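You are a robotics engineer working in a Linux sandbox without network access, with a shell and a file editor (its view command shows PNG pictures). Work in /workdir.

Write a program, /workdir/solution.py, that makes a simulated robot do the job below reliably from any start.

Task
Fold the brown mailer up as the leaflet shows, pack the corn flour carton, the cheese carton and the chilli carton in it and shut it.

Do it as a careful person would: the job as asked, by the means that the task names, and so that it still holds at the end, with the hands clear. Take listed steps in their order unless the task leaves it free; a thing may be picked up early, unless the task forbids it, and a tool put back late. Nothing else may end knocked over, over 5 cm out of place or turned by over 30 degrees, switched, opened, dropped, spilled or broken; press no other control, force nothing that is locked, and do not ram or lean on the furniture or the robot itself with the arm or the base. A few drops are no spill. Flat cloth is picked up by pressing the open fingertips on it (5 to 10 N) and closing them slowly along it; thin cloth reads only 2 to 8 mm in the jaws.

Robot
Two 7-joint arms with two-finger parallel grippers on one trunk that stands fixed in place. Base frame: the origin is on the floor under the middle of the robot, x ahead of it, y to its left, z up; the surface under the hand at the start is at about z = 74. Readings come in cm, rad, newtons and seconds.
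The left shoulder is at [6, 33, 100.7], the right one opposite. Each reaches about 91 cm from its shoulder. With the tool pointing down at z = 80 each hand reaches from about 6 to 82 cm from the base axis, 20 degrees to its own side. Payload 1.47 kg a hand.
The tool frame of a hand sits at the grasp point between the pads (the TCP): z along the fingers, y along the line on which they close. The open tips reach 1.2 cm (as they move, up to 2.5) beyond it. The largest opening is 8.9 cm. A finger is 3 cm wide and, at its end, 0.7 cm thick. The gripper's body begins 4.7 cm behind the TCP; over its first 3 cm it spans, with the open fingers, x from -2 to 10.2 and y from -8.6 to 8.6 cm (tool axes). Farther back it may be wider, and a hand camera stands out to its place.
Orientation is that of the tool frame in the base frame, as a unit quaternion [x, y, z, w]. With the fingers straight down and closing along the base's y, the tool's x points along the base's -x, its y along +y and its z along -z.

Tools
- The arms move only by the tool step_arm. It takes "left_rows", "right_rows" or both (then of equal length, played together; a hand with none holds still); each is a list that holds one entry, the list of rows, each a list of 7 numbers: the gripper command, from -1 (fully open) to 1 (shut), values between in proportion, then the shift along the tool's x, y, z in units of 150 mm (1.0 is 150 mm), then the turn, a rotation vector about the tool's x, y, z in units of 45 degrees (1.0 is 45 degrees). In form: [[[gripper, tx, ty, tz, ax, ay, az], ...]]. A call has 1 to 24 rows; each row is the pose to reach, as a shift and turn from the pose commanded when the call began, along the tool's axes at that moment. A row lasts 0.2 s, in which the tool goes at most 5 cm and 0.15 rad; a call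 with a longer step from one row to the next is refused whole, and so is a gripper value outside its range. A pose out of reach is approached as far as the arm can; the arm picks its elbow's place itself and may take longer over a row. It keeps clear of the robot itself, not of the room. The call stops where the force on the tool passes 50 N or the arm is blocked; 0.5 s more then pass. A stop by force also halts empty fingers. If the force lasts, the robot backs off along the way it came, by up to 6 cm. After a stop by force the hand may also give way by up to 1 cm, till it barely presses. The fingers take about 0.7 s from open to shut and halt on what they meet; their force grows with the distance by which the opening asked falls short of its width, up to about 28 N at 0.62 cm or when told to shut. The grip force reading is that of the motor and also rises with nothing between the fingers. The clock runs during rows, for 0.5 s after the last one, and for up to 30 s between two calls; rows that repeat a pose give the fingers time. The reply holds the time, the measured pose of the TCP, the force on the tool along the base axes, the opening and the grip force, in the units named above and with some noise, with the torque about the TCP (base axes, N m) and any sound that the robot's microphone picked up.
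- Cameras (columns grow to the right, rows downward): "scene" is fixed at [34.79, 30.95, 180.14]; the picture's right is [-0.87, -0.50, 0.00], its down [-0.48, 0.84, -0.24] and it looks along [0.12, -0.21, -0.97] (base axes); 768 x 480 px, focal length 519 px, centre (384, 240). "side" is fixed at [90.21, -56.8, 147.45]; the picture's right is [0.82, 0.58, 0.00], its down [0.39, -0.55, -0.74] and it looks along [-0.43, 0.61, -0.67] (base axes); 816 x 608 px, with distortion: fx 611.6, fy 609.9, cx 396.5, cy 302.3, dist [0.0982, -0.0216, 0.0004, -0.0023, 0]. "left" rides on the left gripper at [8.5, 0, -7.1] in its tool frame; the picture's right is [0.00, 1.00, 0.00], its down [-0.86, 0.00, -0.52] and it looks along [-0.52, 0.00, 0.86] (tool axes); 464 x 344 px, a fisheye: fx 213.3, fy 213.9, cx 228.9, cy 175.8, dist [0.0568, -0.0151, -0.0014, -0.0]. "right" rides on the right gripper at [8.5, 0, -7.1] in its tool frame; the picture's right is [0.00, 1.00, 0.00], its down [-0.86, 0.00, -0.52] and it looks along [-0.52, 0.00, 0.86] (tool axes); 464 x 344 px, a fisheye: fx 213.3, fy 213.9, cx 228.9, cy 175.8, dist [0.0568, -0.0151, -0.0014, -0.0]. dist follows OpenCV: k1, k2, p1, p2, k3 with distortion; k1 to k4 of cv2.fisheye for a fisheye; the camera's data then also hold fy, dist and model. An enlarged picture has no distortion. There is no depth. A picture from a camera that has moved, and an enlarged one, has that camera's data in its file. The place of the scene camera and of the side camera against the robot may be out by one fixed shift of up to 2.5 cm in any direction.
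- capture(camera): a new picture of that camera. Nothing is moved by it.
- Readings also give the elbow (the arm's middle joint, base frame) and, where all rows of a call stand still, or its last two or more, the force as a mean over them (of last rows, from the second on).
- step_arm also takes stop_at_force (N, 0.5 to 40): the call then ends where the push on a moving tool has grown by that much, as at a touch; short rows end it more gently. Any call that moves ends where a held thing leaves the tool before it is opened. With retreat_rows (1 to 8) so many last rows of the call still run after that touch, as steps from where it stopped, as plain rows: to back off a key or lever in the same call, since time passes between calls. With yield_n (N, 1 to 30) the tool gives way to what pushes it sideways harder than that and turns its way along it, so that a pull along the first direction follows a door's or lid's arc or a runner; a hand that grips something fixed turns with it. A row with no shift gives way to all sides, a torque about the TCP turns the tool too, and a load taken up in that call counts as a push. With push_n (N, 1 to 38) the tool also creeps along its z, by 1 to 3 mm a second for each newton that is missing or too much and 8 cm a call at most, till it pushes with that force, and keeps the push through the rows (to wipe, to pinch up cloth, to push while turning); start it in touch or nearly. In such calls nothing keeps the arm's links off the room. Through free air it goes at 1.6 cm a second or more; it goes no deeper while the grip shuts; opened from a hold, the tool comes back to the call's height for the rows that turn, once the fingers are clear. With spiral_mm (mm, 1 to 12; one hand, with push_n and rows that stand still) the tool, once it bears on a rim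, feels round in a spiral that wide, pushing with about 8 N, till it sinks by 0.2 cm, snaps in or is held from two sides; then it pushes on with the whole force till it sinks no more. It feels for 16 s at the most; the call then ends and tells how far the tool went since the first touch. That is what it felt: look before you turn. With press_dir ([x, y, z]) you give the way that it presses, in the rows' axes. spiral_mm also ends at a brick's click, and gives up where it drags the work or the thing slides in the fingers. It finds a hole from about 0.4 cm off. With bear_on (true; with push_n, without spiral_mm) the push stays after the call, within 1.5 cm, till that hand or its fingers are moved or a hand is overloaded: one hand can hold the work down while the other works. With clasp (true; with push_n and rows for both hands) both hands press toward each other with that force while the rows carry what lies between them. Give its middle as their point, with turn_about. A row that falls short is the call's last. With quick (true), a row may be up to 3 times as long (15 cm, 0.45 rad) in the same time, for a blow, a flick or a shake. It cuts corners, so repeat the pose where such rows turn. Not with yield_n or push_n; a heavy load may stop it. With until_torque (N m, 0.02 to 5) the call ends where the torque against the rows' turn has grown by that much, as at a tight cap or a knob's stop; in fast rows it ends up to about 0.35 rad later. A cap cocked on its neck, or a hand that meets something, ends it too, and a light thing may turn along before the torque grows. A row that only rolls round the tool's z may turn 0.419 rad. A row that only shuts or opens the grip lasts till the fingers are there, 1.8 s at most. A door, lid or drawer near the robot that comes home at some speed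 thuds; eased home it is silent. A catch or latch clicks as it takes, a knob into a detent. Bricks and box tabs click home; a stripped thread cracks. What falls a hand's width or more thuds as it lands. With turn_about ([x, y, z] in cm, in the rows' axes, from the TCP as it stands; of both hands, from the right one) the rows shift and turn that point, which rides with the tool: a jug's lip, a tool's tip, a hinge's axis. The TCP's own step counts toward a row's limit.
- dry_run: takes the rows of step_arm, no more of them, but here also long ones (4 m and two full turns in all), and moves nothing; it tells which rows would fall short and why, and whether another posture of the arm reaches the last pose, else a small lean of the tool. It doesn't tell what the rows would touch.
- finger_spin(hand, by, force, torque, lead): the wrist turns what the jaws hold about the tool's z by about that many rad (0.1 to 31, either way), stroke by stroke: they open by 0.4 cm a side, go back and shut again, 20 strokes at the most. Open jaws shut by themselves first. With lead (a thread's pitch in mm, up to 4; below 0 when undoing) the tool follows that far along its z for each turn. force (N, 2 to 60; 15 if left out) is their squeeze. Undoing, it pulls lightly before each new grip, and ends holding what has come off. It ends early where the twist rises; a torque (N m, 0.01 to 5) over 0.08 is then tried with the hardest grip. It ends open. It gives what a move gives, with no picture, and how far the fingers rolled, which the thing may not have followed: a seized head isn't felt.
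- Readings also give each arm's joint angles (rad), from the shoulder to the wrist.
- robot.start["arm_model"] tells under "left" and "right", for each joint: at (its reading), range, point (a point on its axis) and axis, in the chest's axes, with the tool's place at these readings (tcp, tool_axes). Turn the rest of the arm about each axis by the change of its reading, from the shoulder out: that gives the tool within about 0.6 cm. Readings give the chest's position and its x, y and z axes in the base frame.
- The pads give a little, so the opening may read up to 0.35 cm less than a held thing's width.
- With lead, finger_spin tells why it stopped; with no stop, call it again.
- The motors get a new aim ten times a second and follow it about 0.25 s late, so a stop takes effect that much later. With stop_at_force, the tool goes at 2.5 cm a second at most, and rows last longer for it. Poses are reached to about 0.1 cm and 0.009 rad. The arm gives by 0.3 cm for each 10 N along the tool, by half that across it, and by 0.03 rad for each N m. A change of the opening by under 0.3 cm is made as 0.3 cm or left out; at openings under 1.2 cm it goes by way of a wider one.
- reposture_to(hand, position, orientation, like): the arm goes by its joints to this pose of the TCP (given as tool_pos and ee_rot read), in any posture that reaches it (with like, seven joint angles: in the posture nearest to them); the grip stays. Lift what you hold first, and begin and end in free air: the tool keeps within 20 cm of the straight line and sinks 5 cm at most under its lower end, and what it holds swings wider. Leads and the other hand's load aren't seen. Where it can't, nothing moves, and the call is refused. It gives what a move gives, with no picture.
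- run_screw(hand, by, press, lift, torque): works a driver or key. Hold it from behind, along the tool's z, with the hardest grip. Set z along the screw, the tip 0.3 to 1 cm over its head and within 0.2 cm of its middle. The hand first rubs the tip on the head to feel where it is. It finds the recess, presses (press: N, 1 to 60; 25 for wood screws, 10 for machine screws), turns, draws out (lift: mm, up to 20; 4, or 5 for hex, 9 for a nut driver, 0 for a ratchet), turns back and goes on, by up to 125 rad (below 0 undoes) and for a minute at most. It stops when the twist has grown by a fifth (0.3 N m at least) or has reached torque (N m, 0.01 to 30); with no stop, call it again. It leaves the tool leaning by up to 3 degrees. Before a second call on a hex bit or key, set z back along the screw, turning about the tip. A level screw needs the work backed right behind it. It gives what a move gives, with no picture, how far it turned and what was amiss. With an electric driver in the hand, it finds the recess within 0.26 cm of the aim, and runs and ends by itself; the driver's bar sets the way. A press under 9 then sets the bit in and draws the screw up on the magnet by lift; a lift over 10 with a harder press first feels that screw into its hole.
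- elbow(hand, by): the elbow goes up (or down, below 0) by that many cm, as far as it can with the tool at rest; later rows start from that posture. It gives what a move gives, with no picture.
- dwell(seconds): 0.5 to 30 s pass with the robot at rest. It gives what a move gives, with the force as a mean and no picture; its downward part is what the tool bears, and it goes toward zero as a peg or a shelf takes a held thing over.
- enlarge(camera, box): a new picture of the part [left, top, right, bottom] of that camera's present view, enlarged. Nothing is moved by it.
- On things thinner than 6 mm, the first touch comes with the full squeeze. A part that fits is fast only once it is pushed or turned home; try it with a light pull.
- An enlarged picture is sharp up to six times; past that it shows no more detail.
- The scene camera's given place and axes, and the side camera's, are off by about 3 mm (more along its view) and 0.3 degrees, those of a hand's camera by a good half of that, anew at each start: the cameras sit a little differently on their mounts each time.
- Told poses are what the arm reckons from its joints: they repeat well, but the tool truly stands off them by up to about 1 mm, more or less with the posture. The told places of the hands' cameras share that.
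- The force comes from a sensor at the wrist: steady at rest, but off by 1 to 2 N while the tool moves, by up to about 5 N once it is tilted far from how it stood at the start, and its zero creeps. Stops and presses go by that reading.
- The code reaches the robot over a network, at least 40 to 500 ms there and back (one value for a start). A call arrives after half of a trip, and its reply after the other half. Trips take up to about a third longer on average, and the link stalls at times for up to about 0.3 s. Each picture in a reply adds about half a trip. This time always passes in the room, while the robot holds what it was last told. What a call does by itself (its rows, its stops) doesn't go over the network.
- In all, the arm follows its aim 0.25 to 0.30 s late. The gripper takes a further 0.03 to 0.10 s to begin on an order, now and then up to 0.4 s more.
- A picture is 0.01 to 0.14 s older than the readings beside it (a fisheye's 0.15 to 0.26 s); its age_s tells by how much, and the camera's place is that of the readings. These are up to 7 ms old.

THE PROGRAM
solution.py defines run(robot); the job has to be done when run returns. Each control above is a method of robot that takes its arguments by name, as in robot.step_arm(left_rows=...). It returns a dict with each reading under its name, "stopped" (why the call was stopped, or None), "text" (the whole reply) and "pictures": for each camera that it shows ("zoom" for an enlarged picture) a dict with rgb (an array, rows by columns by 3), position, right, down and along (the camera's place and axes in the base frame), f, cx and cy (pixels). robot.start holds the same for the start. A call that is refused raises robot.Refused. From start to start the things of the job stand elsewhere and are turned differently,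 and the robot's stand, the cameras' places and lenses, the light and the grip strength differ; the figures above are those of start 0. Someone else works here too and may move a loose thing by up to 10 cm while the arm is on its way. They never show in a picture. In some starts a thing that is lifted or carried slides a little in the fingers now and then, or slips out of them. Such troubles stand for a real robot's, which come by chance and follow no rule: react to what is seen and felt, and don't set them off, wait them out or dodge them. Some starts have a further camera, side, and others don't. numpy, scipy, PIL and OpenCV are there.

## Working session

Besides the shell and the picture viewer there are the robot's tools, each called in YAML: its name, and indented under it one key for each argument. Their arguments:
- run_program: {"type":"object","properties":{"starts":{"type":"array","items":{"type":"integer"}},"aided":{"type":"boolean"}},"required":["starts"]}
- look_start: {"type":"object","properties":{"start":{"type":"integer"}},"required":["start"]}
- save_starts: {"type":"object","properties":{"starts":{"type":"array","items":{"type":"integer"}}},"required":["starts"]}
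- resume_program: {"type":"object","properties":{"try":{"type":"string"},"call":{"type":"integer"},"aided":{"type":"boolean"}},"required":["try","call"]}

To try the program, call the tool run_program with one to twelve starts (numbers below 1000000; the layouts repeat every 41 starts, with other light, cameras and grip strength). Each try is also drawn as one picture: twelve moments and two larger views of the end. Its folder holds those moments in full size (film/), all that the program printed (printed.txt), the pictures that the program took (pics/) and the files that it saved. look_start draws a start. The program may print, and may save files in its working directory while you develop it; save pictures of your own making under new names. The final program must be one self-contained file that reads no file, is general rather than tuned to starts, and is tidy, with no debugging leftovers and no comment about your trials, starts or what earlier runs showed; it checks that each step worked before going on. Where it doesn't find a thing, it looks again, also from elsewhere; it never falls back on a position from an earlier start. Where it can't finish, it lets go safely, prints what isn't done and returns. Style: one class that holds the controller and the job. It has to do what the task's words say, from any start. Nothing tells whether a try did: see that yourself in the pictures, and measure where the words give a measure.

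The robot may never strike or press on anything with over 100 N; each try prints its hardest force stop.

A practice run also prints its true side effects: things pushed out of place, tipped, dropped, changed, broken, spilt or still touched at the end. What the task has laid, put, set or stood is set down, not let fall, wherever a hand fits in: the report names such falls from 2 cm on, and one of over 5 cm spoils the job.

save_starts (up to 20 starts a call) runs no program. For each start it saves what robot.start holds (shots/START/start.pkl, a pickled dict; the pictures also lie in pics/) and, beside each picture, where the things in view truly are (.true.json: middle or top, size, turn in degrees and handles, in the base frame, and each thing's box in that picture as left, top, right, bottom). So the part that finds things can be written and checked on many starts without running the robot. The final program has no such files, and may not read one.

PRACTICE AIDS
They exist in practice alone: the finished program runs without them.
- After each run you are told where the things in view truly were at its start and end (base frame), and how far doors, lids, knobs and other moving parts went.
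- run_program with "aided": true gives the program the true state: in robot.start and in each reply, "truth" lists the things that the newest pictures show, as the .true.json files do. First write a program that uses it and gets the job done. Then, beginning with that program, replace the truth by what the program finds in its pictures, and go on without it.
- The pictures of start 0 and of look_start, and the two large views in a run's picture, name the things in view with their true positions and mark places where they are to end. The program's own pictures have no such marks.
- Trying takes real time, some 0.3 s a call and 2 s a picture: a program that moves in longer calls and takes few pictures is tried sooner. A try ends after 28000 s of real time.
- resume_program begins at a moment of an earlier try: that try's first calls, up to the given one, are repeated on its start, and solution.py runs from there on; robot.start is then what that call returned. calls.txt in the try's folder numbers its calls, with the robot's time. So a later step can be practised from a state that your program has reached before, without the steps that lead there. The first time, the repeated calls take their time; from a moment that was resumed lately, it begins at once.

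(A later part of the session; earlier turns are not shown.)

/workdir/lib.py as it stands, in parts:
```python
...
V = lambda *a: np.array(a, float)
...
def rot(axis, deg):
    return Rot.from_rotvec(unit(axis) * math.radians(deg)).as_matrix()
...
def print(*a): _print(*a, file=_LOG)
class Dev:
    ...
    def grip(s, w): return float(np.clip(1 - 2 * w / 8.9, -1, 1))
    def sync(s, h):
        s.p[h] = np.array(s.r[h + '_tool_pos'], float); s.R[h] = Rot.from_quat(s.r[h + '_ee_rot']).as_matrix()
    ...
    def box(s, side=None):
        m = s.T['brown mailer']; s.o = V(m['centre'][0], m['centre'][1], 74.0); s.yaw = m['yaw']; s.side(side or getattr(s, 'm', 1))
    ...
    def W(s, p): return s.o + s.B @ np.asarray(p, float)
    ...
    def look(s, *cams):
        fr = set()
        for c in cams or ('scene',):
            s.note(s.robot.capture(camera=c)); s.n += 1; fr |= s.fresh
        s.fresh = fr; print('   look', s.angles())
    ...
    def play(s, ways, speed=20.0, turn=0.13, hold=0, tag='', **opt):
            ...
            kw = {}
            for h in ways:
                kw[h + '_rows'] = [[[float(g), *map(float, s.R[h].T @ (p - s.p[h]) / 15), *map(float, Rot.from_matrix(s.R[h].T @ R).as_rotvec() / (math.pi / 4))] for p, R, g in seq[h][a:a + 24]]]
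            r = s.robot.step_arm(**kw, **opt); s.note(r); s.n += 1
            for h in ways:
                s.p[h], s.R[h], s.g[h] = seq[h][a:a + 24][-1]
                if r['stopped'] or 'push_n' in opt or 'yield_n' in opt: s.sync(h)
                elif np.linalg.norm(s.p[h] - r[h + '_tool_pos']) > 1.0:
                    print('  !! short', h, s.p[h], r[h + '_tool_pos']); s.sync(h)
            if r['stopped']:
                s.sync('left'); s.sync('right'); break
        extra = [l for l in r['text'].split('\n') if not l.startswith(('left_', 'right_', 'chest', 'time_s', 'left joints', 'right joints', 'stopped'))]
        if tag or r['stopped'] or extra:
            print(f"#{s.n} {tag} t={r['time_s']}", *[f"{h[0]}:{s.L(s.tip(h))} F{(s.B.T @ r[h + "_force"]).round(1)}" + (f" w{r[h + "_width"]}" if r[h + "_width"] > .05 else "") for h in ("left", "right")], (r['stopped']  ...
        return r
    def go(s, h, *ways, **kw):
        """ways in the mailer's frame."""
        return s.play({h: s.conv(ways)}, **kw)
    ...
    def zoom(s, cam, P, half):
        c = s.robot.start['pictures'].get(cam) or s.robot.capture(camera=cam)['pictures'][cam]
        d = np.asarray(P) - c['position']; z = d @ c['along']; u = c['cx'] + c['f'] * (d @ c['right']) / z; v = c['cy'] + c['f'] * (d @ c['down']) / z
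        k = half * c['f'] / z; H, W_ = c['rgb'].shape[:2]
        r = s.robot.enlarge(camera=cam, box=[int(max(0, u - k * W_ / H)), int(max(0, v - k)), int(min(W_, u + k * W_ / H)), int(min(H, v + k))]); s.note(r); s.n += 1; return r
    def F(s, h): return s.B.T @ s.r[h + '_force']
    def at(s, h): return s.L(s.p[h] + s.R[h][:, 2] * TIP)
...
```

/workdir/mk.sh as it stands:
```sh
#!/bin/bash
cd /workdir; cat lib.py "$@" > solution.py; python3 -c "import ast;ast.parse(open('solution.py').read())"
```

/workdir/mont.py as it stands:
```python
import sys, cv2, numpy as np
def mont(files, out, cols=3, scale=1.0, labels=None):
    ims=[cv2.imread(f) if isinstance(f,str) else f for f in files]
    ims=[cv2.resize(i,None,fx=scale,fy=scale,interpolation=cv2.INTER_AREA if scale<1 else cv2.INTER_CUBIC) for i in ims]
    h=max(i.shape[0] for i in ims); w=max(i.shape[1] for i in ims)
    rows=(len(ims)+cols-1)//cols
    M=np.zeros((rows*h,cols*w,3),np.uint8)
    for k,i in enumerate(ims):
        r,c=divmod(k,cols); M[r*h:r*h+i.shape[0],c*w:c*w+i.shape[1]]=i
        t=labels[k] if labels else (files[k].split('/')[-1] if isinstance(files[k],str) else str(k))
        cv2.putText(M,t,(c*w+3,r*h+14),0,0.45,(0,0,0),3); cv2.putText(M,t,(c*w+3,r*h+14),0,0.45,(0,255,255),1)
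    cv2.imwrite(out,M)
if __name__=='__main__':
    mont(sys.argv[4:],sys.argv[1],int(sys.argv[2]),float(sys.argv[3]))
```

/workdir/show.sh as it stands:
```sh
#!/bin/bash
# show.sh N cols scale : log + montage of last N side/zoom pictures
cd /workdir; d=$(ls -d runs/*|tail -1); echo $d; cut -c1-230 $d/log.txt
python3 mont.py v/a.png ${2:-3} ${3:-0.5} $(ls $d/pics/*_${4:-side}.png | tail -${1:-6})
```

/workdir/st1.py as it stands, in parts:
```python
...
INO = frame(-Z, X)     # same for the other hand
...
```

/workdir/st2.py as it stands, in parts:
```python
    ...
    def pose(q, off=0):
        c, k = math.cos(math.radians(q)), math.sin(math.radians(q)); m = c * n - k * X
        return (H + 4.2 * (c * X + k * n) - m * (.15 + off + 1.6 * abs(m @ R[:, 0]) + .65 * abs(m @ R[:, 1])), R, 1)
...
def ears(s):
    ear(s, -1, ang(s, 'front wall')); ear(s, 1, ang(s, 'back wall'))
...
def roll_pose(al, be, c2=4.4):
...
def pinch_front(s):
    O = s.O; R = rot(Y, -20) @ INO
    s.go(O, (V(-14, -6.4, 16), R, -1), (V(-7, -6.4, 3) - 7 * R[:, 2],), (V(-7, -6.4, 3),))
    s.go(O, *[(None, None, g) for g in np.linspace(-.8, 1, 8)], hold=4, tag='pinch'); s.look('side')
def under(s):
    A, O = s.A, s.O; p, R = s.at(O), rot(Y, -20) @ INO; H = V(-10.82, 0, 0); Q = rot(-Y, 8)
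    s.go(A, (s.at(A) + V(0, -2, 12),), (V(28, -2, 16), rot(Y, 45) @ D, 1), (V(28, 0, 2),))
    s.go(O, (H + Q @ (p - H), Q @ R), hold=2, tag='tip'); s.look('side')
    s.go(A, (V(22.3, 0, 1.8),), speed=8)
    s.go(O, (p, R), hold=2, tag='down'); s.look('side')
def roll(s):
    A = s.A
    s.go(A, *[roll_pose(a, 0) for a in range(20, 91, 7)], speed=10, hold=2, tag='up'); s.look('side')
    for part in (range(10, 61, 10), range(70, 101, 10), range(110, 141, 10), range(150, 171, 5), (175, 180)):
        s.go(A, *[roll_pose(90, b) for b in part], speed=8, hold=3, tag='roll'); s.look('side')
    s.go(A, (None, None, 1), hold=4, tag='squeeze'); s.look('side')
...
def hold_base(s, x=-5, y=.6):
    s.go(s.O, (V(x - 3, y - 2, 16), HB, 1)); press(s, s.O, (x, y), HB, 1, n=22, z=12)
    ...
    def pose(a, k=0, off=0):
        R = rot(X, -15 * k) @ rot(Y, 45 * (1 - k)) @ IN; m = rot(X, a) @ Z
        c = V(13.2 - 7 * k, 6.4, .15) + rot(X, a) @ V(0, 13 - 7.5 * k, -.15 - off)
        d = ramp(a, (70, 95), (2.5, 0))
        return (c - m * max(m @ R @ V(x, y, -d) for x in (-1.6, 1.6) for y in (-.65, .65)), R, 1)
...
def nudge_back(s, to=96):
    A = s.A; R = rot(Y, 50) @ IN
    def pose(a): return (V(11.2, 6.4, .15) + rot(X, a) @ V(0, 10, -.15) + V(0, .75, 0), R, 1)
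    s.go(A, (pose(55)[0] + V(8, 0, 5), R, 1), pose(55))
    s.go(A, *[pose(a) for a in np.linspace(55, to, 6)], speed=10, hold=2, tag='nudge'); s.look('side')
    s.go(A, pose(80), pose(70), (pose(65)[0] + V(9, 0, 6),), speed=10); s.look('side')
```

```bash
cd /workdir
python3 - <<'E'
s=open('/workdir/lib.py').read()
s=s.replace("> 1.0:\n                    print('  !! short', h, s.p[h], r[h + '_tool_pos']); s.sync(h)","> .3 + .05 * np.linalg.norm(r[h + '_force']):\n                    if np.linalg.norm(s.p[h] - r[h + '_tool_pos']) > 1.5: print('  !! short', h, s.p[h], r[h + '_tool_pos'])\n                    s.sync(h)")
s=s.replace("'right joints', 'stopped'))]","'right joints', 'stopped', 'stops so far'))]")
open('/workdir/lib.py','w').write(s)
s=open('/workdir/st2.py').read()
s=s.replace("s.go(A, (pose(55)[0] + V(8, 0, 5), R, 1), pose(55))\n    s.go(A, *[pose(a) for a in np.linspace(55, to, 6)]","s.go(A, (pose(38)[0] + V(8, 0, 5), R, 1), pose(38))\n    s.go(A, *[pose(a) for a in np.linspace(38, to, 8)]")
s=s.replace("def pose(a): return (V(11.2, 6.4, .15) + rot(X, a) @ V(0, 10, -.15) + V(0, .75, 0), R, 1)","def pose(a): return (V(11.2, 6.4, .15) + rot(X, a) @ V(0, 10, -.15) + V(0, .75, 0), R, 1)")
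open('/workdir/st2.py','w').write(s)
E
cat > e3.py <<'E'
def run(robot):
    s = Dev(robot); s.look('scene', 'side'); s.box(1)
    nudge_back(s)
    s.go(s.O, (s.at(s.O) + V(0, -1, 12),), (V(-20, -6, 18),))
    s.box(-1); s.go(s.O, (V(-18, -4, 18), D)); hold_base(s, -4); s.box(1)
    pinch_front(s); under(s); roll(s)
    s.go(s.A, (None, None, .3), hold=3); s.go(s.A, (s.at(s.A) + V(0, 0, 8),), (V(25, -8, 20),)); s.look('side'); s.zoom('side', s.W(V(6, 0, 3)), 12)
E
./mk.sh st1.py st2.py e3.py; tail -1 runs/034_start6/calls.txt
```

```text
119 222.5 s capture
```

resume_program:
  try: "034_start6"
  call: 119
  aided: true

```text
start 6: the program ran to its end; ended at 281 s after 39 calls; force stops 2, the hardest at 69 N; side effects: tb box front is still touched; picture: runs/035_start6/film.png
truly, at the start (base frame, cm): brown mailer middle [51.4, 10.6, 74.1], turned -93.0 degrees; corn flour carton middle [52.4, 47.3, 75.0], turned 92.0 degrees; brown mailer inside top [51.8, 10.6, 74.3], turned -93.0 degrees; cheese carton middle [47.2, -25.0, 74.9], turned 36.0 degrees; chilli carton middle [69.6, -19.0, 74.9], turned -163.0 degrees; brown mailer right inner wall middle [50.3, -10.6, 74.1], turned to 0.0 degrees (shut 90.0, open 0.0); brown mailer right wall top middle [50.5, -7.1, 74.1], turned to 0.0 degrees (shut 90.0, open 0.0); brown mailer left front ear middle [42.6, 24.4, 74.1], turned to -0.0 degrees (shut 90.0, open 0.0); brown mailer right outer wall middle [50.7, -3.5, 74.1], turned to 0.0 degrees (shut 90.0, open 0.0); brown mailer right back ear middle [60.2, -3.3, 74.1], turned to 0.0 degrees (shut 90.0, open 0.0); brown mailer left outer wall middle [52.2, 24.7, 74.1], turned to 0.0 degrees (shut 90.0, open 0.0); brown mailer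 left wall top middle [52.4, 28.2, 74.1], turned to 0.0 degrees (shut 90.0, open 0.0); brown mailer left inner wall middle [52.6, 31.8, 74.1], turned to 0.0 degrees (shut 90.0, open 0.0); brown mailer front wall middle [41.8, 11.1, 74.1], turned to 0.0 degrees (shut 90.0, open 0.0); brown mailer right front ear middle [41.2, -2.3, 74.1], turned to -0.0 degrees (shut 90.0, open 0.0); brown mailer right lid wing middle [70.0, -2.6, 74.1], turned to 0.0 degrees (shut 90.0, open 0.0)
truly, at the end (base frame, cm): brown mailer middle [47.7, 3.2, 75.0], turned -89.0 degrees; corn flour carton middle [52.4, 47.3, 75.0], turned 92.0 degrees; brown mailer inside top [48.1, 3.2, 75.1], turned -89.0 degrees; cheese carton middle [47.9, -45.0, 74.9], turned 38.0 degrees; chilli carton middle [77.6, -24.1, 74.9], turned -162.0 degrees; brown mailer left front ear middle [44.0, 13.9, 77.4], turned to 89.4 degrees (shut 90.0, open 0.0); brown mailer right inner wall middle [47.9, -9.1, 84.0], turned to 62.9 degrees (shut 90.0, open 0.0); brown mailer front wall middle [41.3, 3.4, 78.2], turned to 88.9 degrees (shut 90.0, open 0.0); brown mailer right wall top middle [48.0, -11.4, 81.5], turned to 18.3 degrees (shut 90.0, open 0.0); brown mailer left outer wall middle [47.5, 17.3, 74.2], turned to 4.4 degrees (shut 90.0, open 0.0); brown mailer right front ear middle [44.3, -7.0, 79.0], turned to 90.9 degrees (shut 90.0, open 0.0); brown mailer right lid wing middle [58.1, -7.7, 88.1], turned to 10.8 degrees (shut 90.0, open 0.0); brown mailer right back ear middle [52.6, -7.1, 79.7], turned to 85.4 degrees (shut 90.0, open 0.0); brown mailer right outer wall middle [47.9, -9.4, 78.5], turned to 51.2 degrees (shut 90.0, open 0.0); brown mailer left back ear middle [52.3, 14.5, 78.0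], turned to 81.2 degrees (shut 90.0, open 0.0); brown mailer left wall top middle [47.4, 20.9, 74.2], turned to 0.2 degrees (shut 90.0, open 0.0)
truly, parts that move: brown mailer right inner wall turns from 90 (shut) to 0 (open) degrees: 0 at the start, 0 to 107.5 on the way, 62.9 at the end; brown mailer right wall top turns from 90 (shut) to 0 (open) degrees: 0 at the start, 0 to 41.8 on the way, 18.3 at the end; brown mailer left front ear turns from 90 (shut) to 0 (open) degrees: -0 at the start, -1 to 171.9 on the way, 89.4 at the end; brown mailer right outer wall turns from 90 (shut) to 0 (open) degrees: 0 at the start, 0 to 90.9 on the way, 51.2 at the end; brown mailer right back ear turns from 90 (shut) to 0 (open) degrees: 0 at the start, -0.9 to 165.1 on the way, 85.4 at the end; brown mailer left outer wall turns from 90 (shut) to 0 (open) degrees: 0 at the start, 0 to 7.7 on the way, 4.4 at the end; brown mailer left wall top turns from 90 (shut) to 0 (open) degrees: 0 at the start, -0.1 to 0.2 on the way, 0.2 at the end; brown mailer left inner wall turns from 90 (shut) to 0 (open) degrees: 0 at the start, 0 to 0.1 on the way, 0.1 at the end
```

```bash
cd /workdir; ./show.sh 12 4 0.5
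```

```text
runs/035_start6
   look M[47.4, 3.3, 74.1] y-90.0 t0 BW=52 FW=56 LBE=81 LFE=90 L=-0 RBE=85 RFE=91 RLW=7
#4 nudge t=227.8 l:[-5.08  0.72  0.31] F[-4.1 -3.3 21.2] r:[11.27  6.43 10.2 ] F[ 1.   3.2 -1.3]   
   look M[47.5, 3.4, 74.1] y-89.0 t0 BW=92 FW=56 LBE=81 LFE=90 L=4 RBE=85 RLW=26
   look M[47.5, 3.4, 74.1] y-89.0 t0 BW=74 FW=56 LBE=81 LFE=90 L=1 RBE=85 RLW=11
#8  t=232.4 l:[-5.26 -0.07  6.88] F[ 0.2 -0.3 -0.4] r:[20.1  11.56 15.01] F[-0.  -0.3 -0.7] stopped in row 3 (left hand): the held thing left the tool; the commanded p  
#12 bear t=242.3 l:[ 5.56 -0.02  6.6 ] F[ 7.6  0.8 -3.2] r:[-4.2   0.77  0.32] F[-12.8  -5.   21.9]   
#14 pinch t=251.7 l:[-7.05 -6.41  2.97] F[-3.3  1.8 -0.3] w0.29 r:[4.03 0.79 0.32] F[ 6.9 -2.6 22. ]   
   look M[47.6, 3.7, 74.1] y-89.0 t0 BW=73 FW=90 LBE=81 LFE=90 L=1 RBE=85 RFE=91 RWT=1
#17 tip t=257.6 l:[-7.38 -6.47  3.55] F[-0.1 -0.4  0. ] w0.29 r:[27.84 -0.38  1.47] F[-0.2 -0.3 -0.5]   
   look M[47.5, 3.6, 75.6] y-89.0 t8 BW=71 FW=90 LBE=81 LFE=90 LOW=8 RFE=91 RIW=1 RWT=1
#20 down t=260.5 l:[-6.93 -6.37  3.1 ] F[-1.2  0.4  0.2] w0.29 r:[22.24 -0.03  1.86] F[ 0.7 -0.2 -1.2]   
   look M[47.6, 3.5, 74.3] y-89.0 t1 FW=90 LBE=81 LFE=90 LOW=1 RBE=85 RFE=91 RIW=6 ROW=14 RWT=7
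#22 up t=263.8 l:[-6.95 -6.42  3.06] F[-1.4 -0.2 -0.2] w0.29 r:[11.4  -0.01 11.33] F[ 0.3 -0.  -0.4]   
   look M[47.5, 3.5, 74.2] y-89.0 t0 FW=90 LBE=81 LFE=90 LOW=1 RBE=87 RFE=91 RIW=6 RLW=11 ROW=84 RWT=7
#24 roll t=266.3 l:[-6.97 -6.45  3.04] F[-0.8  0.2 -1.8] w0.29 r:[ 8.61 -0.01  7.35] F[-0.1  0.4  1.8] w6.05   
   look M[47.5, 3.5, 74.2] y-89.0 t0 FW=89 LBE=81 LFE=90 LOW=1 RBE=96 RFE=91 RIW=13 RLW=11 ROW=90 RWT=42
#26 roll t=268.4 l:[-6.99 -6.45  3.03] F[-1.8  0.  -2.2] w0.29 r:[8.27 0.02 4.94] F[ 0.6 -0.4  3. ] w5.92   
   look M[47.5, 3.6, 74.2] y-89.0 t0 BW=71 FW=90 LBE=81 LFE=90 LOW=1 RBE=96 RFE=92 RIW=58 RLW=11 ROW=90 RWT=38
#28 roll t=270.5 l:[-7.03 -6.47  2.98] F[-3.2  1.  -4.1] w0.29 r:[8.59 0.07 4.76] F[ 3.9 -6.9 28.4] w4.4   
   look M[47.5, 3.6, 74.1] y-89.0 t0 BW=71 FW=89 LBE=81 LFE=90 LOW=1 RBE=92 RFE=108 RIW=100 RLW=11 ROW=91 RWT=15
  !! short right [47.68 -6.74 78.88] [47.75, -5.56, 81.3]
#30 roll t=272.8 l:[-7.01 -6.48  2.98] F[-3.   1.7 -4.8] w0.29 r:[8.79 0.11 4.81] F[-2.3 -9.3 42.1] w4.11   
   look M[47.5, 3.6, 74.1] y-89.0 t0 BW=72 FW=90 LBE=81 LFE=90 LOW=1 RBE=90 RFE=91 RIW=105 RLW=11 ROW=90 RWT=15
#32 roll t=273.9 l:[-7.06 -6.44  2.98] F[-1.9  0.6 -1.7] w0.29 r:[8.77 0.22 4.92] F[0.4 0.3 2.1] w4.05 stopped in row 2 (right hand): the force on the tool passed its limit at 69  
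   look M[47.6, 3.7, 74.2] y-88.0 t0 BW=72 FW=89 LBE=81 LFE=90 LOW=1 RBE=89 RFE=91 RIW=105 RLW=11 ROW=90 RWT=16
#34 squeeze t=276.1 l:[-7.02 -6.42  2.98] F[-0.7  0.3 -1. ] w0.29 r:[8.91 0.21 4.9 ] F[ 2.4 -1.1  6. ] w3.85   
   look M[47.6, 3.6, 74.1] y-89.0 t0 BW=73 FW=89 LBE=81 LFE=90 LOW=1 RBE=89 RFE=91 RIW=107 RLW=11 ROW=90 RWT=15
#37  t=280.4 l:[-6.88 -6.26  3.24] F[-0.6 -0.1  0.1] w0.29 r:[10.22 -0.74 13.48] F[ 0.2 -0.2 -0.4] w2.99 stopped in row 3 (right hand): the held thing left the tool; the commanded   
   look M[47.7, 3.2, 75.0] y-89.0 t4 FW=89 LBE=81 LFE=89 LOW=4 RBE=85 RFE=91 RIW=63 RLW=11 ROW=51 RWT=18
```

```bash
cd /workdir
cat >> st2.py <<'E'
def clamp_ears(s):
    O = s.O
    s.go(O, (None, None, 0), hold=2); s.go(O, (s.at(O) + V(-2, 0, 8),), (V(-10.7, -2, 11), INO, -1), (V(-10.7, 0, 9),), (V(-10.7, 0, 6.8),)); s.look('side')
    s.go(O, (None,), hold=6, push_n=8, tag='touch'); s.look('side')
    for ws in ((8, 7, 6), (5, 4, 3), (2.3,)):
        s.go(O, *[(None, None, s.grip(w)) for w in ws for _ in range(4)], push_n=8, tag='clamp'); s.look('side')
def roll2(s):
    A = s.A
    for part in (range(70, 101, 10), range(110, 141, 10), range(150, 171, 5), (175, 180)):
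        r = s.go(A, *[roll_pose(90, b) for b in part], speed=8, hold=3, tag='roll'); s.look('side')
        if abs(s.F(A)).max() > 22: return
    s.go(A, (None, None, 1), hold=4, tag='squeeze'); s.look('side')
E
cat > e3.py <<'E'
def run(robot):
    s = Dev(robot); s.look('scene', 'side'); s.box(1); s.g['right'] = s.grip(5.98)
    clamp_ears(s); roll2(s); s.zoom('side', s.W(V(6, 0, 3)), 12)
    s.go(s.A, (None, None, .2), hold=3); s.go(s.A, (s.at(s.A) + V(0, 0, 8),), (V(25, -8, 20),)); s.look('side'); s.zoom('side', s.W(V(6, 0, 3)), 12)
E
./mk.sh st1.py st2.py e3.py; sed -n '141,147p' runs/035_start6/calls.txt
```

```text
141 263.8 s step_arm
142 263.9 s capture
143 266.3 s step_arm
144 266.4 s capture
145 268.4 s step_arm
146 268.5 s capture
147 270.5 s step_arm
```

resume_program:
  try: "035_start6"
  call: 144
  aided: true

```text
start 6: the program ran to its end; ended at 295 s after 28 calls; force stops 0; side effects: tb box left front ear is still touched; tb box left back ear is still touched; picture: runs/036_start6/film.png
truly, at the start (base frame, cm): brown mailer middle [51.4, 10.6, 74.1], turned -93.0 degrees; corn flour carton middle [52.4, 47.3, 75.0], turned 92.0 degrees; brown mailer inside top [51.8, 10.6, 74.3], turned -93.0 degrees; cheese carton middle [47.2, -25.0, 74.9], turned 36.0 degrees; chilli carton middle [69.6, -19.0, 74.9], turned -163.0 degrees; brown mailer right inner wall middle [50.3, -10.6, 74.1], turned to 0.0 degrees (shut 90.0, open 0.0); brown mailer right wall top middle [50.5, -7.1, 74.1], turned to 0.0 degrees (shut 90.0, open 0.0); brown mailer left front ear middle [42.6, 24.4, 74.1], turned to -0.0 degrees (shut 90.0, open 0.0); brown mailer right outer wall middle [50.7, -3.5, 74.1], turned to 0.0 degrees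 (shut 90.0, open 0.0); brown mailer right back ear middle [60.2, -3.3, 74.1], turned to 0.0 degrees (shut 90.0, open 0.0); brown mailer left outer wall middle [52.2, 24.7, 74.1], turned to 0.0 degrees (shut 90.0, open 0.0); brown mailer left wall top middle [52.4, 28.2, 74.1], turned to 0.0 degrees (shut 90.0, open 0.0); brown mailer left inner wall middle [52.6, 31.8, 74.1], turned to 0.0 degrees (shut 90.0, open 0.0); brown mailer front wall middle [41.8, 11.1, 74.1], turned to 0.0 degrees (shut 90.0, open 0.0); brown mailer right front ear middle [41.2, -2.3, 74.1], turned to -0.0 degrees (shut 90.0, open 0.0); brown mailer right lid wing middle [70.0, -2.6, 74.1], turned to 0.0 degrees (shut 90.0, open 0.0)
truly, at the end (base frame, cm): brown mailer middle [47.6, 2.1, 74.1], turned -89.0 degrees; corn flour carton middle [52.4, 47.3, 75.0], turned 92.0 degrees; brown mailer inside top [48.0, 2.1, 74.3], turned -89.0 degrees; cheese carton middle [47.9, -45.0, 74.9], turned 38.0 degrees; chilli carton middle [77.6, -24.1, 74.9], turned -162.0 degrees; brown mailer left back ear middle [51.4, 13.9, 77.5], turned to 63.6 degrees (shut 90.0, open 0.0); brown mailer left front ear middle [43.6, 13.3, 77.4], turned to 73.2 degrees (shut 90.0, open 0.0); brown mailer left outer wall middle [47.3, 16.2, 74.2], turned to 0.3 degrees (shut 90.0, open 0.0); brown mailer left lid wing middle [54.8, 14.4, 87.0], turned to -0.6 degrees (shut 90.0, open 0.0); brown mailer left wall top middle [47.2, 19.8, 74.2], turned to -0.0 degrees (shut 90.0, open 0.0); brown mailer left inner wall middle [47.2, 23.3, 74.2], turned to 0.1 degrees (shut 90.0, open 0.0); brown mailer back wall middle [54.2, 2.2, 77.4], turned to 85.8 degrees (shut 90.0, open 0.0); brown mailer front wall middle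 [41.0, 1.9, 77.4], turned to 87.3 degrees (shut 90.0, open 0.0); brown mailer lid middle [55.0, 2.2, 86.9], turned to -0.8 degrees (shut 90.0, open 0.0); brown mailer tuck flap middle [55.8, 2.2, 96.0], turned to -0.0 degrees (shut 90.0, open 0.0); brown mailer right inner wall middle [47.8, -10.0, 81.7], turned to 41.3 degrees (shut 90.0, open 0.0)
truly, parts that move: brown mailer right inner wall turns from 90 (shut) to 0 (open) degrees: 0 at the start, 0 to 72.4 on the way, 41.3 at the end; brown mailer right wall top turns from 90 (shut) to 0 (open) degrees: 0 at the start, 0 to 93.2 on the way, 85.7 at the end; brown mailer left front ear turns from 90 (shut) to 0 (open) degrees: -0 at the start, -0 to 91 on the way, 73.2 at the end; brown mailer right outer wall turns from 90 (shut) to 0 (open) degrees: 0 at the start, 0 to 91.3 on the way, 88.5 at the end; brown mailer right back ear turns from 90 (shut) to 0 (open) degrees: 0 at the start, 0 to 98.3 on the way, 89.4 at the end; brown mailer left outer wall turns from 90 (shut) to 0 (open) degrees: 0 at the start, 0 to 7.7 on the way, 0.3 at the end; brown mailer left wall top turns from 90 (shut) to 0 (open) degrees: 0 at the start, -0.1 to 0 on the way, -0 at the end; brown mailer left inner wall turns from 90 (shut) to 0 (open) degrees: 0 at the start, 0 to 0.1 on the way, 0.1 at the end
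```

```bash
cd /workdir; ./show.sh 2 2 0.8 zoom
```

```text
runs/036_start6
   look M[47.5, 3.5, 74.2] y-89.0 t0 FW=89 LBE=81 LFE=90 LOW=1 RBE=96 RFE=91 RIW=13 RLW=11 ROW=90 RWT=42
   look M[47.5, 3.6, 74.1] y-89.0 t0 LBE=81 LFE=89 LOW=1 RBE=98 RFE=95 RIW=11 RLW=11 ROW=91 RWT=42
#6 touch t=272.5 l:[-10.63   0.17   5.34] F[-0.2 -0.5  6.2] w9.04 r:[ 8.62 -0.02  7.36] F[ 0.4 -0.   1.4] w6.01   
   look M[47.5, 3.6, 74.1] y-89.0 t0 LBE=81 LFE=89 LOW=1 RBE=97 RFE=96 RIW=10 RLW=11 ROW=91 RWT=42
#8 clamp t=276.4 l:[-10.58   0.08   5.64] F[-0.8 -1.7  7.6] w6.07 r:[ 8.63 -0.04  7.34] F[ 1.2 -0.1  0.5] w6.01   
   look M[47.5, 3.6, 74.1] y-89.0 t0 LBE=82 LFE=90 LLW=-1 LOW=1 RBE=92 RFE=97 RIW=10 RLW=11 ROW=91 RWT=44
#10 clamp t=278.6 l:[-10.62   0.07   5.94] F[-0.4 -0.8  1.6] w4.07 r:[ 8.67 -0.01  7.38] F[0.8 0.3 0.6] w6.01 stopped in row 6 (left hand): the held thing left the tool; the commanded p  
   look M[47.8, 3.6, 74.1] y-91.0 t0 LBE=81 LFE=90 LLW=-1 LOW=0 RBE=91 RFE=95 RIW=10 RLW=11 ROW=90 RWT=44
#12 clamp t=280.3 l:[-10.54   0.21   5.66] F[-0.6  0.1  4.9] w2.24 r:[ 8.67 -0.01  7.4 ] F[0.7 0.1 1. ] w6.01   
   look M[47.8, 3.6, 74.1] y-91.0 t0 LBE=82 LFE=91 LLW=-1 LOW=0 RBE=91 RFE=92 RIW=10 RLW=11 ROW=90 RWT=43
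#14 roll t=282.4 l:[-10.55   0.15   5.6 ] F[ 0.1 -0.3  3.6] w2.24 r:[8.25 0.04 4.69] F[-0.2 -0.2  1.6] w5.87   
   look M[47.8, 3.6, 74.1] y-91.0 t0 LBE=82 LFE=91 LLW=-1 LOW=0 RBE=90 RFE=91 RIW=31 RLW=11 ROW=90 RWT=65
#16 roll t=284.5 l:[-10.57   0.14   5.58] F[-0.  -0.3  3.3] w2.24 r:[9.   0.03 3.16] F[-1.3  0.5  1.9] w3.63   
   look M[47.8, 3.8, 74.1] y-90.0 t0 LBE=82 LFE=91 LLW=-1 RBE=90 RFE=91 RIW=50 RLW=11 ROW=90 RWT=90
#18 roll t=286.8 l:[-10.56   0.18   5.58] F[ 0.3 -0.2  3.7] w2.24 r:[9.83 0.03 2.66] F[-2.  -0.9  5.9] w2.16   
   look M[47.7, 3.6, 74.1] y-90.0 t0 LBE=80 LFE=89 LLW=-1 RBE=90 RFE=90 RIW=70 RLW=11 ROW=89 RWT=93
#20 roll t=288.5 l:[-10.57   0.2    5.58] F[0.3 0.3 3.7] w2.24 r:[10.03  0.05  2.7 ] F[-3.9  0.2  7.4] w2.11   
   look M[47.7, 3.4, 74.1] y-90.0 t0 LBE=78 LFE=87 LLW=-1 RBE=90 RFE=90 RIW=72 RLW=11 ROW=89 RWT=92
#22 squeeze t=290.2 l:[-10.57   0.2    5.58] F[0.3 0.5 3.8] w2.24 r:[10.04  0.05  2.7 ] F[-3.6 -0.   7.6] w2.09   
   look M[47.7, 3.4, 74.1] y-90.0 t0 LBE=78 LFE=87 LLW=-1 RBE=90 RFE=90 RIW=72 RLW=11 ROW=89 RWT=91
   look M[47.6, 2.1, 74.1] y-89.0 t0 BW=86 FW=87 LBE=64 LFE=73 LLW=-1 L=-1 RIW=41
```

View /workdir/v/a.png

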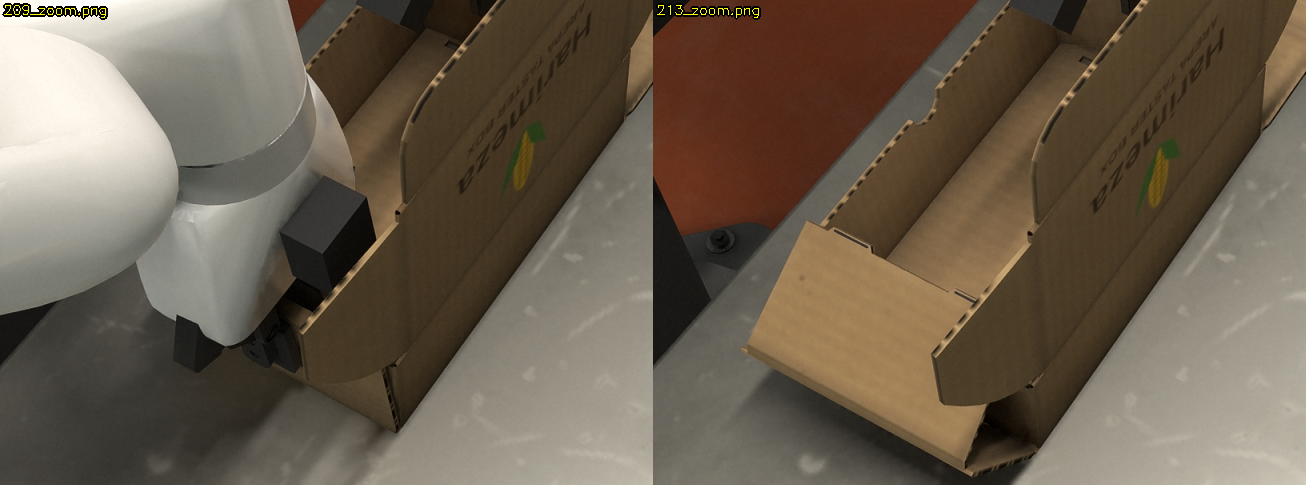

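```bash
cd /workdir
python3 - <<'E'
s=open('/workdir/lib.py').read()
s=s.replace("c = s.robot.start['pictures'].get(cam) or s.robot.capture(camera=cam)['pictures'][cam]","c = (s.robot.start['pictures'].get(cam) if cam in ('side', 'scene') else None) or s.robot.capture(camera=cam)['pictures'][cam]")
open('/workdir/lib.py','w').write(s)
E
cat > e3.py <<'E'
def run(robot):
    s = Dev(robot); s.look('scene', 'side'); s.box(1); A = s.A; s.g[A] = 1
    def see(): s.zoom('right', s.W(V(9, -2, 1)), 4); s.look('side')
    see()
    s.go(A, (s.at(A) + V(0, 0, .5),), hold=3, tag='lift'); see()
    s.go(A, (None, None, s.grip(2.9)), hold=3, tag='open'); see()
    s.go(A, (V(10.1, 0, 3.2),), hold=1); s.go(A, (None, None, 1), hold=4, tag='squeeze'); see()
    s.go(A, (None, None, s.grip(3.2)), hold=3, tag='open')
    s.go(A, (V(9.7, 0, 1.2),), hold=2, stop_at_force=12, tag='low'); s.go(A, (None, None, 1), hold=4, tag='squeeze'); see()
    s.go(A, (s.at(A) + V(.5, 0, .5),), hold=3, tag='lift'); see()
E
./mk.sh st1.py st2.py e3.py; sed -n '165,172p' runs/036_start6/calls.txt
```

```text
165 288.6 s capture
166 290.2 s step_arm
167 290.3 s capture
168 290.4 s enlarge
169 292.9 s step_arm
170 294.9 s step_arm
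171 294.9 s capture
172 295.1 s enlarge
```

resume_program:
  try: "036_start6"
  call: 167
  aided: true

```text
start 6: the program ran to its end; ended at 306 s after 28 calls; force stops 0; side effects: tb box left front ear is still touched; tb box left back ear is still touched; tb box right side is still touched; tb box right inner is still touched; picture: runs/037_start6/film.png
truly, at the start (base frame, cm): brown mailer middle [51.4, 10.6, 74.1], turned -93.0 degrees; corn flour carton middle [52.4, 47.3, 75.0], turned 92.0 degrees; brown mailer inside top [51.8, 10.6, 74.3], turned -93.0 degrees; cheese carton middle [47.2, -25.0, 74.9], turned 36.0 degrees; chilli carton middle [69.6, -19.0, 74.9], turned -163.0 degrees; brown mailer right inner wall middle [50.3, -10.6, 74.1], turned to 0.0 degrees (shut 90.0, open 0.0); brown mailer right wall top middle [50.5, -7.1, 74.1], turned to 0.0 degrees (shut 90.0, open 0.0); brown mailer left front ear middle [42.6, 24.4, 74.1], turned to -0.0 degrees (shut 90.0, open 0.0); brown mailer right outer wall middle [50.7, -3.5, 74.1], turned to 0.0 degrees (shut 90.0, open 0.0); brown mailer right back ear middle [60.2, -3.3, 74.1], turned to 0.0 degrees (shut 90.0, open 0.0); brown mailer left outer wall middle [52.2, 24.7, 74.1], turned to 0.0 degrees (shut 90.0, open 0.0); brown mailer left wall top middle [52.4, 28.2, 74.1], turned to 0.0 degrees (shut 90.0, open 0.0); brown mailer left inner wall middle [52.6, 31.8, 74.1], turned to 0.0 degrees (shut 90.0, open 0.0); brown mailer front wall middle [41.8, 11.1, 74.1], turned to 0.0 degrees (shut 90.0, open 0.0); brown mailer right front ear middle [41.2, -2.3, 74.1], turned to -0.0 degrees (shut 90.0, open 0.0); brown mailer right lid wing middle [70.0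, -2.6, 74.1], turned to 0.0 degrees (shut 90.0, open 0.0)
truly, at the end (base frame, cm): brown mailer middle [47.6, 3.6, 74.3], turned -89.0 degrees; corn flour carton middle [52.4, 47.3, 75.0], turned 92.0 degrees; brown mailer inside top [48.0, 3.6, 74.5], turned -89.0 degrees; cheese carton middle [47.9, -45.0, 74.9], turned 38.0 degrees; chilli carton middle [77.6, -24.1, 74.9], turned -162.0 degrees; brown mailer right inner wall middle [47.8, -6.6, 78.0], turned to 106.9 degrees (shut 90.0, open 0.0); brown mailer right outer wall middle [47.8, -7.2, 77.8], turned to 89.9 degrees (shut 90.0, open 0.0); brown mailer right wall top middle [47.8, -6.8, 81.1], turned to 73.3 degrees (shut 90.0, open 0.0); brown mailer right front ear middle [44.2, -6.9, 77.7], turned to 89.6 degrees (shut 90.0, open 0.0); brown mailer right back ear middle [51.4, -6.8, 77.7], turned to 89.6 degrees (shut 90.0, open 0.0); brown mailer left front ear middle [43.8, 14.3, 77.3], turned to 84.9 degrees (shut 90.0, open 0.0); brown mailer left back ear middle [51.1, 14.9, 77.3], turned to 76.2 degrees (shut 90.0, open 0.0); brown mailer left lid wing middle [54.3, 16.0, 87.0], turned to -0.6 degrees (shut 90.0, open 0.0); brown mailer left outer wall middle [47.4, 17.7, 74.2], turned to 1.0 degrees (shut 90.0, open 0.0); brown mailer left wall top middle [47.3, 21.3, 74.2], turned to -0.0 degrees (shut 90.0, open 0.0); brown mailer right lid wing middle [54.2, -8.2, 87.4], turned to 10.8 degrees (shut 90.0, open 0.0)
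truly, parts that move: brown mailer right inner wall turns from 90 (shut) to 0 (open) degrees: 0 at the start, 0 to 106.9 on the way, 106.9 at the end; brown mailer right wall top turns from 90 (shut) to 0 (open) degrees: 0 at the start, 0 to 93.2 on the way, 73.3 at the end; brown mailer left front ear turns from 90 (shut) to 0 (open) degrees: -0 at the start, -0 to 91 on the way, 84.9 at the end; brown mailer right outer wall turns from 90 (shut) to 0 (open) degrees: 0 at the start, 0 to 91.3 on the way, 89.9 at the end; brown mailer right back ear turns from 90 (shut) to 0 (open) degrees: 0 at the start, 0 to 98.3 on the way, 89.6 at the end; brown mailer left outer wall turns from 90 (shut) to 0 (open) degrees: 0 at the start, 0 to 1 on the way, 1 at the end; brown mailer left wall top turns from 90 (shut) to 0 (open) degrees: 0 at the start, 0 to 0 on the way, -0 at the end; brown mailer left inner wall turns from 90 (shut) to 0 (open) degrees: 0 at the start, 0 to 0 on the way, 0 at the end
```

```bash
cd /workdir; ./show.sh 6 3 0.9 zoom
```

```text
runs/037_start6
   look M[47.7, 3.4, 74.1] y-90.0 t0 LBE=78 LFE=87 LLW=-1 RBE=90 RFE=90 RIW=72 RLW=11 ROW=89 RWT=91
   look M[47.7, 3.4, 74.1] y-90.0 t0 LBE=78 LFE=87 LLW=-1 RBE=90 RFE=90 RIW=73 RLW=11 ROW=89 RWT=91
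#5 lift t=292.3 l:[-10.67  -0.21   5.56] F[0.1 0.5 4. ] w2.24 r:[10.27 -0.01  2.72] F[-0.8  0.8  0.6] w2.0   
   look M[47.7, 3.2, 74.2] y-90.0 t0 LBE=76 LFE=84 LLW=-1 RBE=90 RFE=90 RIW=77 RLW=11 ROW=89 RWT=88
#8 open t=294.2 l:[-10.68  -0.21   5.56] F[0.  0.5 3.9] w2.24 r:[10.26 -0.03  2.76] F[-1.7 -0.4  0.8] w2.93   
   look M[47.7, 3.1, 74.1] y-90.0 t0 LBE=76 LFE=84 LLW=-1 RBE=89 RFE=90 RIW=70 RLW=11 ROW=89 RWT=88
#12 squeeze t=298.1 l:[-10.71  -0.23   5.53] F[-0.4  0.1  3.8] w2.24 r:[10.34  0.01  3.17] F[2.7 0.3 1.5] w1.85   
   look M[47.7, 3.2, 74.2] y-89.0 t0 LBE=75 LFE=84 LLW=-1 RBE=90 RFE=90 RIW=81 RLW=11 ROW=89 RWT=85
#15 open t=300.0 l:[-10.71  -0.23   5.53] F[-0.2  0.1  3.8] w2.24 r:[10.09 -0.05  3.14] F[-1.2  0.3 -0.2] w3.23   
#16 low t=301.8 l:[-10.71  -0.23   5.53] F[-0.2  0.1  3.8] w2.24 r:[ 9.79 -0.02  1.08] F[-0.8  0.7  0. ] w3.23   
#17 squeeze t=303.6 l:[-10.71  -0.24   5.54] F[-0.3  0.1  4.2] w2.24 r:[ 9.88 -0.    1.1 ] F[ 2.6 -0.2  1.2] w0.92   
   look M[47.7, 4.0, 74.1] y-89.0 t0 LBE=80 LFE=89 LLW=-1 RBE=90 RFE=90 RIW=106 RLW=11 ROW=90 RWT=74
#20 lift t=305.3 l:[-10.69  -0.25   5.53] F[-0.1 -0.2  3.9] w2.29 r:[10.31 -0.02  1.49] F[-0.8  0.2 -2.8] w0.92   
   look M[47.6, 3.6, 74.3] y-89.0 t1 LBE=76 LFE=85 LLW=-1 LOW=1 RBE=90 RFE=90 RIW=107 RLW=11 ROW=90 RWT=73
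```

View /workdir/v/a.png

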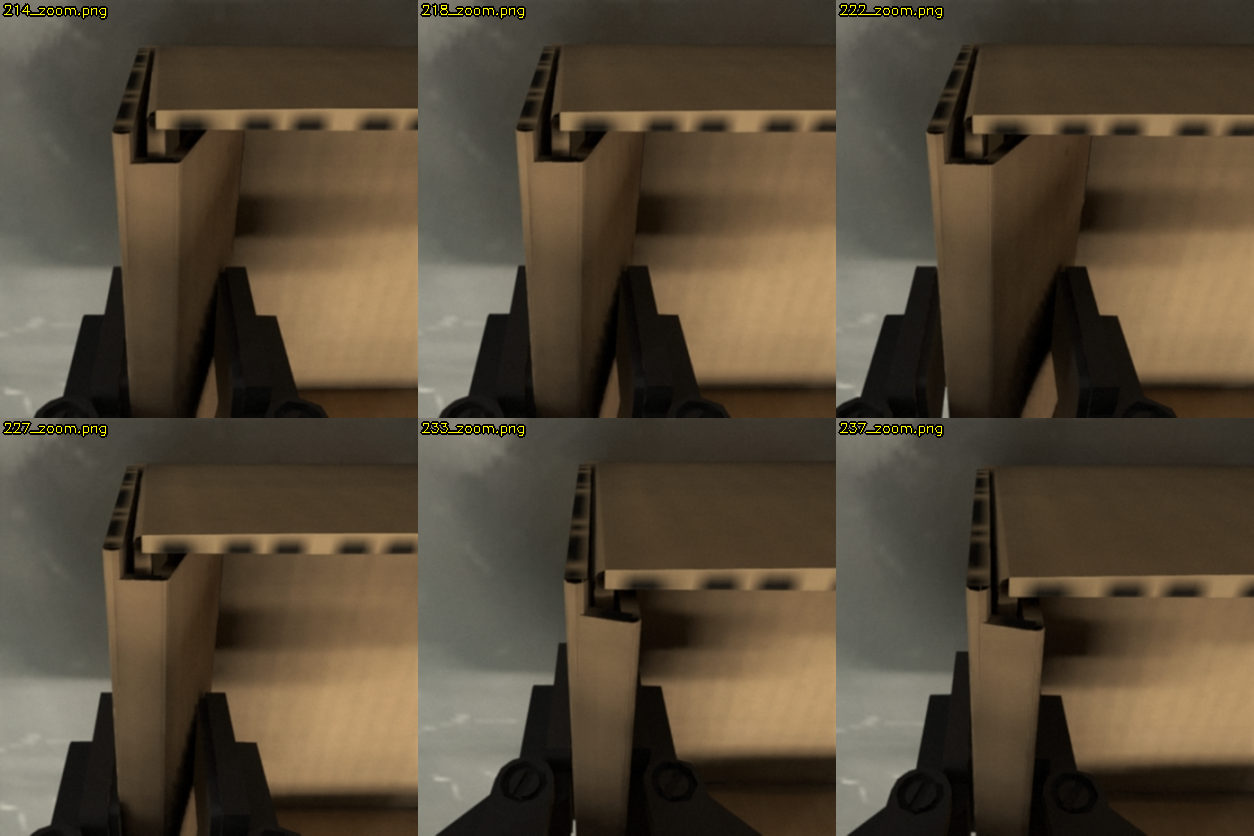

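```bash
cd /workdir
cat > e3.py <<'E'
def run(robot):
    s = Dev(robot); s.look('scene', 'side'); s.box(1); A = s.A; s.g[A] = 1
    def see(): s.zoom('right', s.W(V(9, -2, 1)), 4); s.look('side')
    s.go(A, (s.at(A) + V(0, 0, -.4),), hold=3, tag='down'); s.look('side')
    s.go(A, (s.at(A) + V(0, 0, -.4),), hold=3, tag='down'); s.look('side')
    s.go(A, (None, None, s.grip(1.3)), hold=4, tag='loose'); s.look('side')
    s.go(A, (None, None, s.grip(2)), hold=4, tag='loose'); see()
    s.go(A, (None, None, s.grip(3.5)), hold=4, tag='loose'); see()
E
./mk.sh st1.py st2.py e3.py; sed -n '186,196p' runs/037_start6/calls.txt
```

```text
186 300.0 s step_arm
187 301.8 s step_arm
188 303.6 s step_arm
189 303.7 s capture
190 303.8 s enlarge
191 303.9 s capture
192 305.3 s step_arm
193 305.4 s capture
194 305.5 s enlarge
195 305.6 s capture
```

resume_program:
  try: "037_start6"
  call: 191
  aided: true

```text
start 6: the program ran to its end; ended at 314 s after 16 calls; force stops 0; side effects: tb box left front ear is still touched; tb box left back ear is still touched; picture: runs/038_start6/film.png
truly, at the start (base frame, cm): brown mailer middle [51.4, 10.6, 74.1], turned -93.0 degrees; corn flour carton middle [52.4, 47.3, 75.0], turned 92.0 degrees; brown mailer inside top [51.8, 10.6, 74.3], turned -93.0 degrees; cheese carton middle [47.2, -25.0, 74.9], turned 36.0 degrees; chilli carton middle [69.6, -19.0, 74.9], turned -163.0 degrees; brown mailer right inner wall middle [50.3, -10.6, 74.1], turned to 0.0 degrees (shut 90.0, open 0.0); brown mailer right wall top middle [50.5, -7.1, 74.1], turned to 0.0 degrees (shut 90.0, open 0.0); brown mailer left front ear middle [42.6, 24.4, 74.1], turned to -0.0 degrees (shut 90.0, open 0.0); brown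 mailer right outer wall middle [50.7, -3.5, 74.1], turned to 0.0 degrees (shut 90.0, open 0.0); brown mailer right back ear middle [60.2, -3.3, 74.1], turned to 0.0 degrees (shut 90.0, open 0.0); brown mailer left outer wall middle [52.2, 24.7, 74.1], turned to 0.0 degrees (shut 90.0, open 0.0); brown mailer left wall top middle [52.4, 28.2, 74.1], turned to 0.0 degrees (shut 90.0, open 0.0); brown mailer left inner wall middle [52.6, 31.8, 74.1], turned to 0.0 degrees (shut 90.0, open 0.0); brown mailer front wall middle [41.8, 11.1, 74.1], turned to 0.0 degrees (shut 90.0, open 0.0); brown mailer right front ear middle [41.2, -2.3, 74.1], turned to -0.0 degrees (shut 90.0, open 0.0); brown mailer right lid wing middle [70.0, -2.6, 74.1], turned to 0.0 degrees (shut 90.0, open 0.0)
truly, at the end (base frame, cm): brown mailer middle [47.6, 4.1, 74.1], turned -89.0 degrees; corn flour carton middle [52.4, 47.3, 75.0], turned 92.0 degrees; brown mailer inside top [48.0, 4.1, 74.3], turned -89.0 degrees; cheese carton middle [47.9, -45.0, 74.9], turned 38.0 degrees; chilli carton middle [77.6, -24.1, 74.9], turned -162.0 degrees; brown mailer right inner wall middle [47.8, -6.0, 77.6], turned to 103.4 degrees (shut 90.0, open 0.0); brown mailer right outer wall middle [47.8, -6.7, 77.4], turned to 89.7 degrees (shut 90.0, open 0.0); brown mailer right wall top middle [47.8, -6.4, 80.7], turned to 75.8 degrees (shut 90.0, open 0.0); brown mailer right front ear middle [44.2, -6.4, 77.3], turned to 89.6 degrees (shut 90.0, open 0.0); brown mailer left front ear middle [43.9, 14.6, 77.3], turned to 89.6 degrees (shut 90.0, open 0.0); brown mailer left back ear middle [51.1, 15.1, 77.3], turned to 80.7 degrees (shut 90.0, open 0.0); brown mailer left lid wing middle [54.3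, 16.3, 87.0], turned to -0.6 degrees (shut 90.0, open 0.0); brown mailer left outer wall middle [47.4, 18.2, 74.2], turned to 0.1 degrees (shut 90.0, open 0.0); brown mailer left wall top middle [47.4, 21.8, 74.2], turned to -0.0 degrees (shut 90.0, open 0.0); brown mailer right lid wing middle [54.2, -7.9, 87.0], turned to 10.7 degrees (shut 90.0, open 0.0); brown mailer front wall middle [41.2, 4.0, 77.4], turned to 89.1 degrees (shut 90.0, open 0.0)
truly, parts that move: brown mailer right inner wall turns from 90 (shut) to 0 (open) degrees: 0 at the start, 0 to 106.4 on the way, 103.4 at the end; brown mailer right wall top turns from 90 (shut) to 0 (open) degrees: 0 at the start, 0 to 91.4 on the way, 75.8 at the end; brown mailer left front ear turns from 90 (shut) to 0 (open) degrees: -0 at the start, -0 to 89.6 on the way, 89.6 at the end; brown mailer right outer wall turns from 90 (shut) to 0 (open) degrees: 0 at the start, 0 to 90.1 on the way, 89.7 at the end; brown mailer right back ear turns from 90 (shut) to 0 (open) degrees: 0 at the start, 0 to 89.6 on the way, 89.6 at the end; brown mailer left outer wall turns from 90 (shut) to 0 (open) degrees: 0 at the start, 0 to 0.2 on the way, 0.1 at the end; brown mailer left wall top turns from 90 (shut) to 0 (open) degrees: 0 at the start, 0 to 0 on the way, -0 at the end; brown mailer left inner wall turns from 90 (shut) to 0 (open) degrees: 0 at the start, 0 to 0 on the way, 0 at the end
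```

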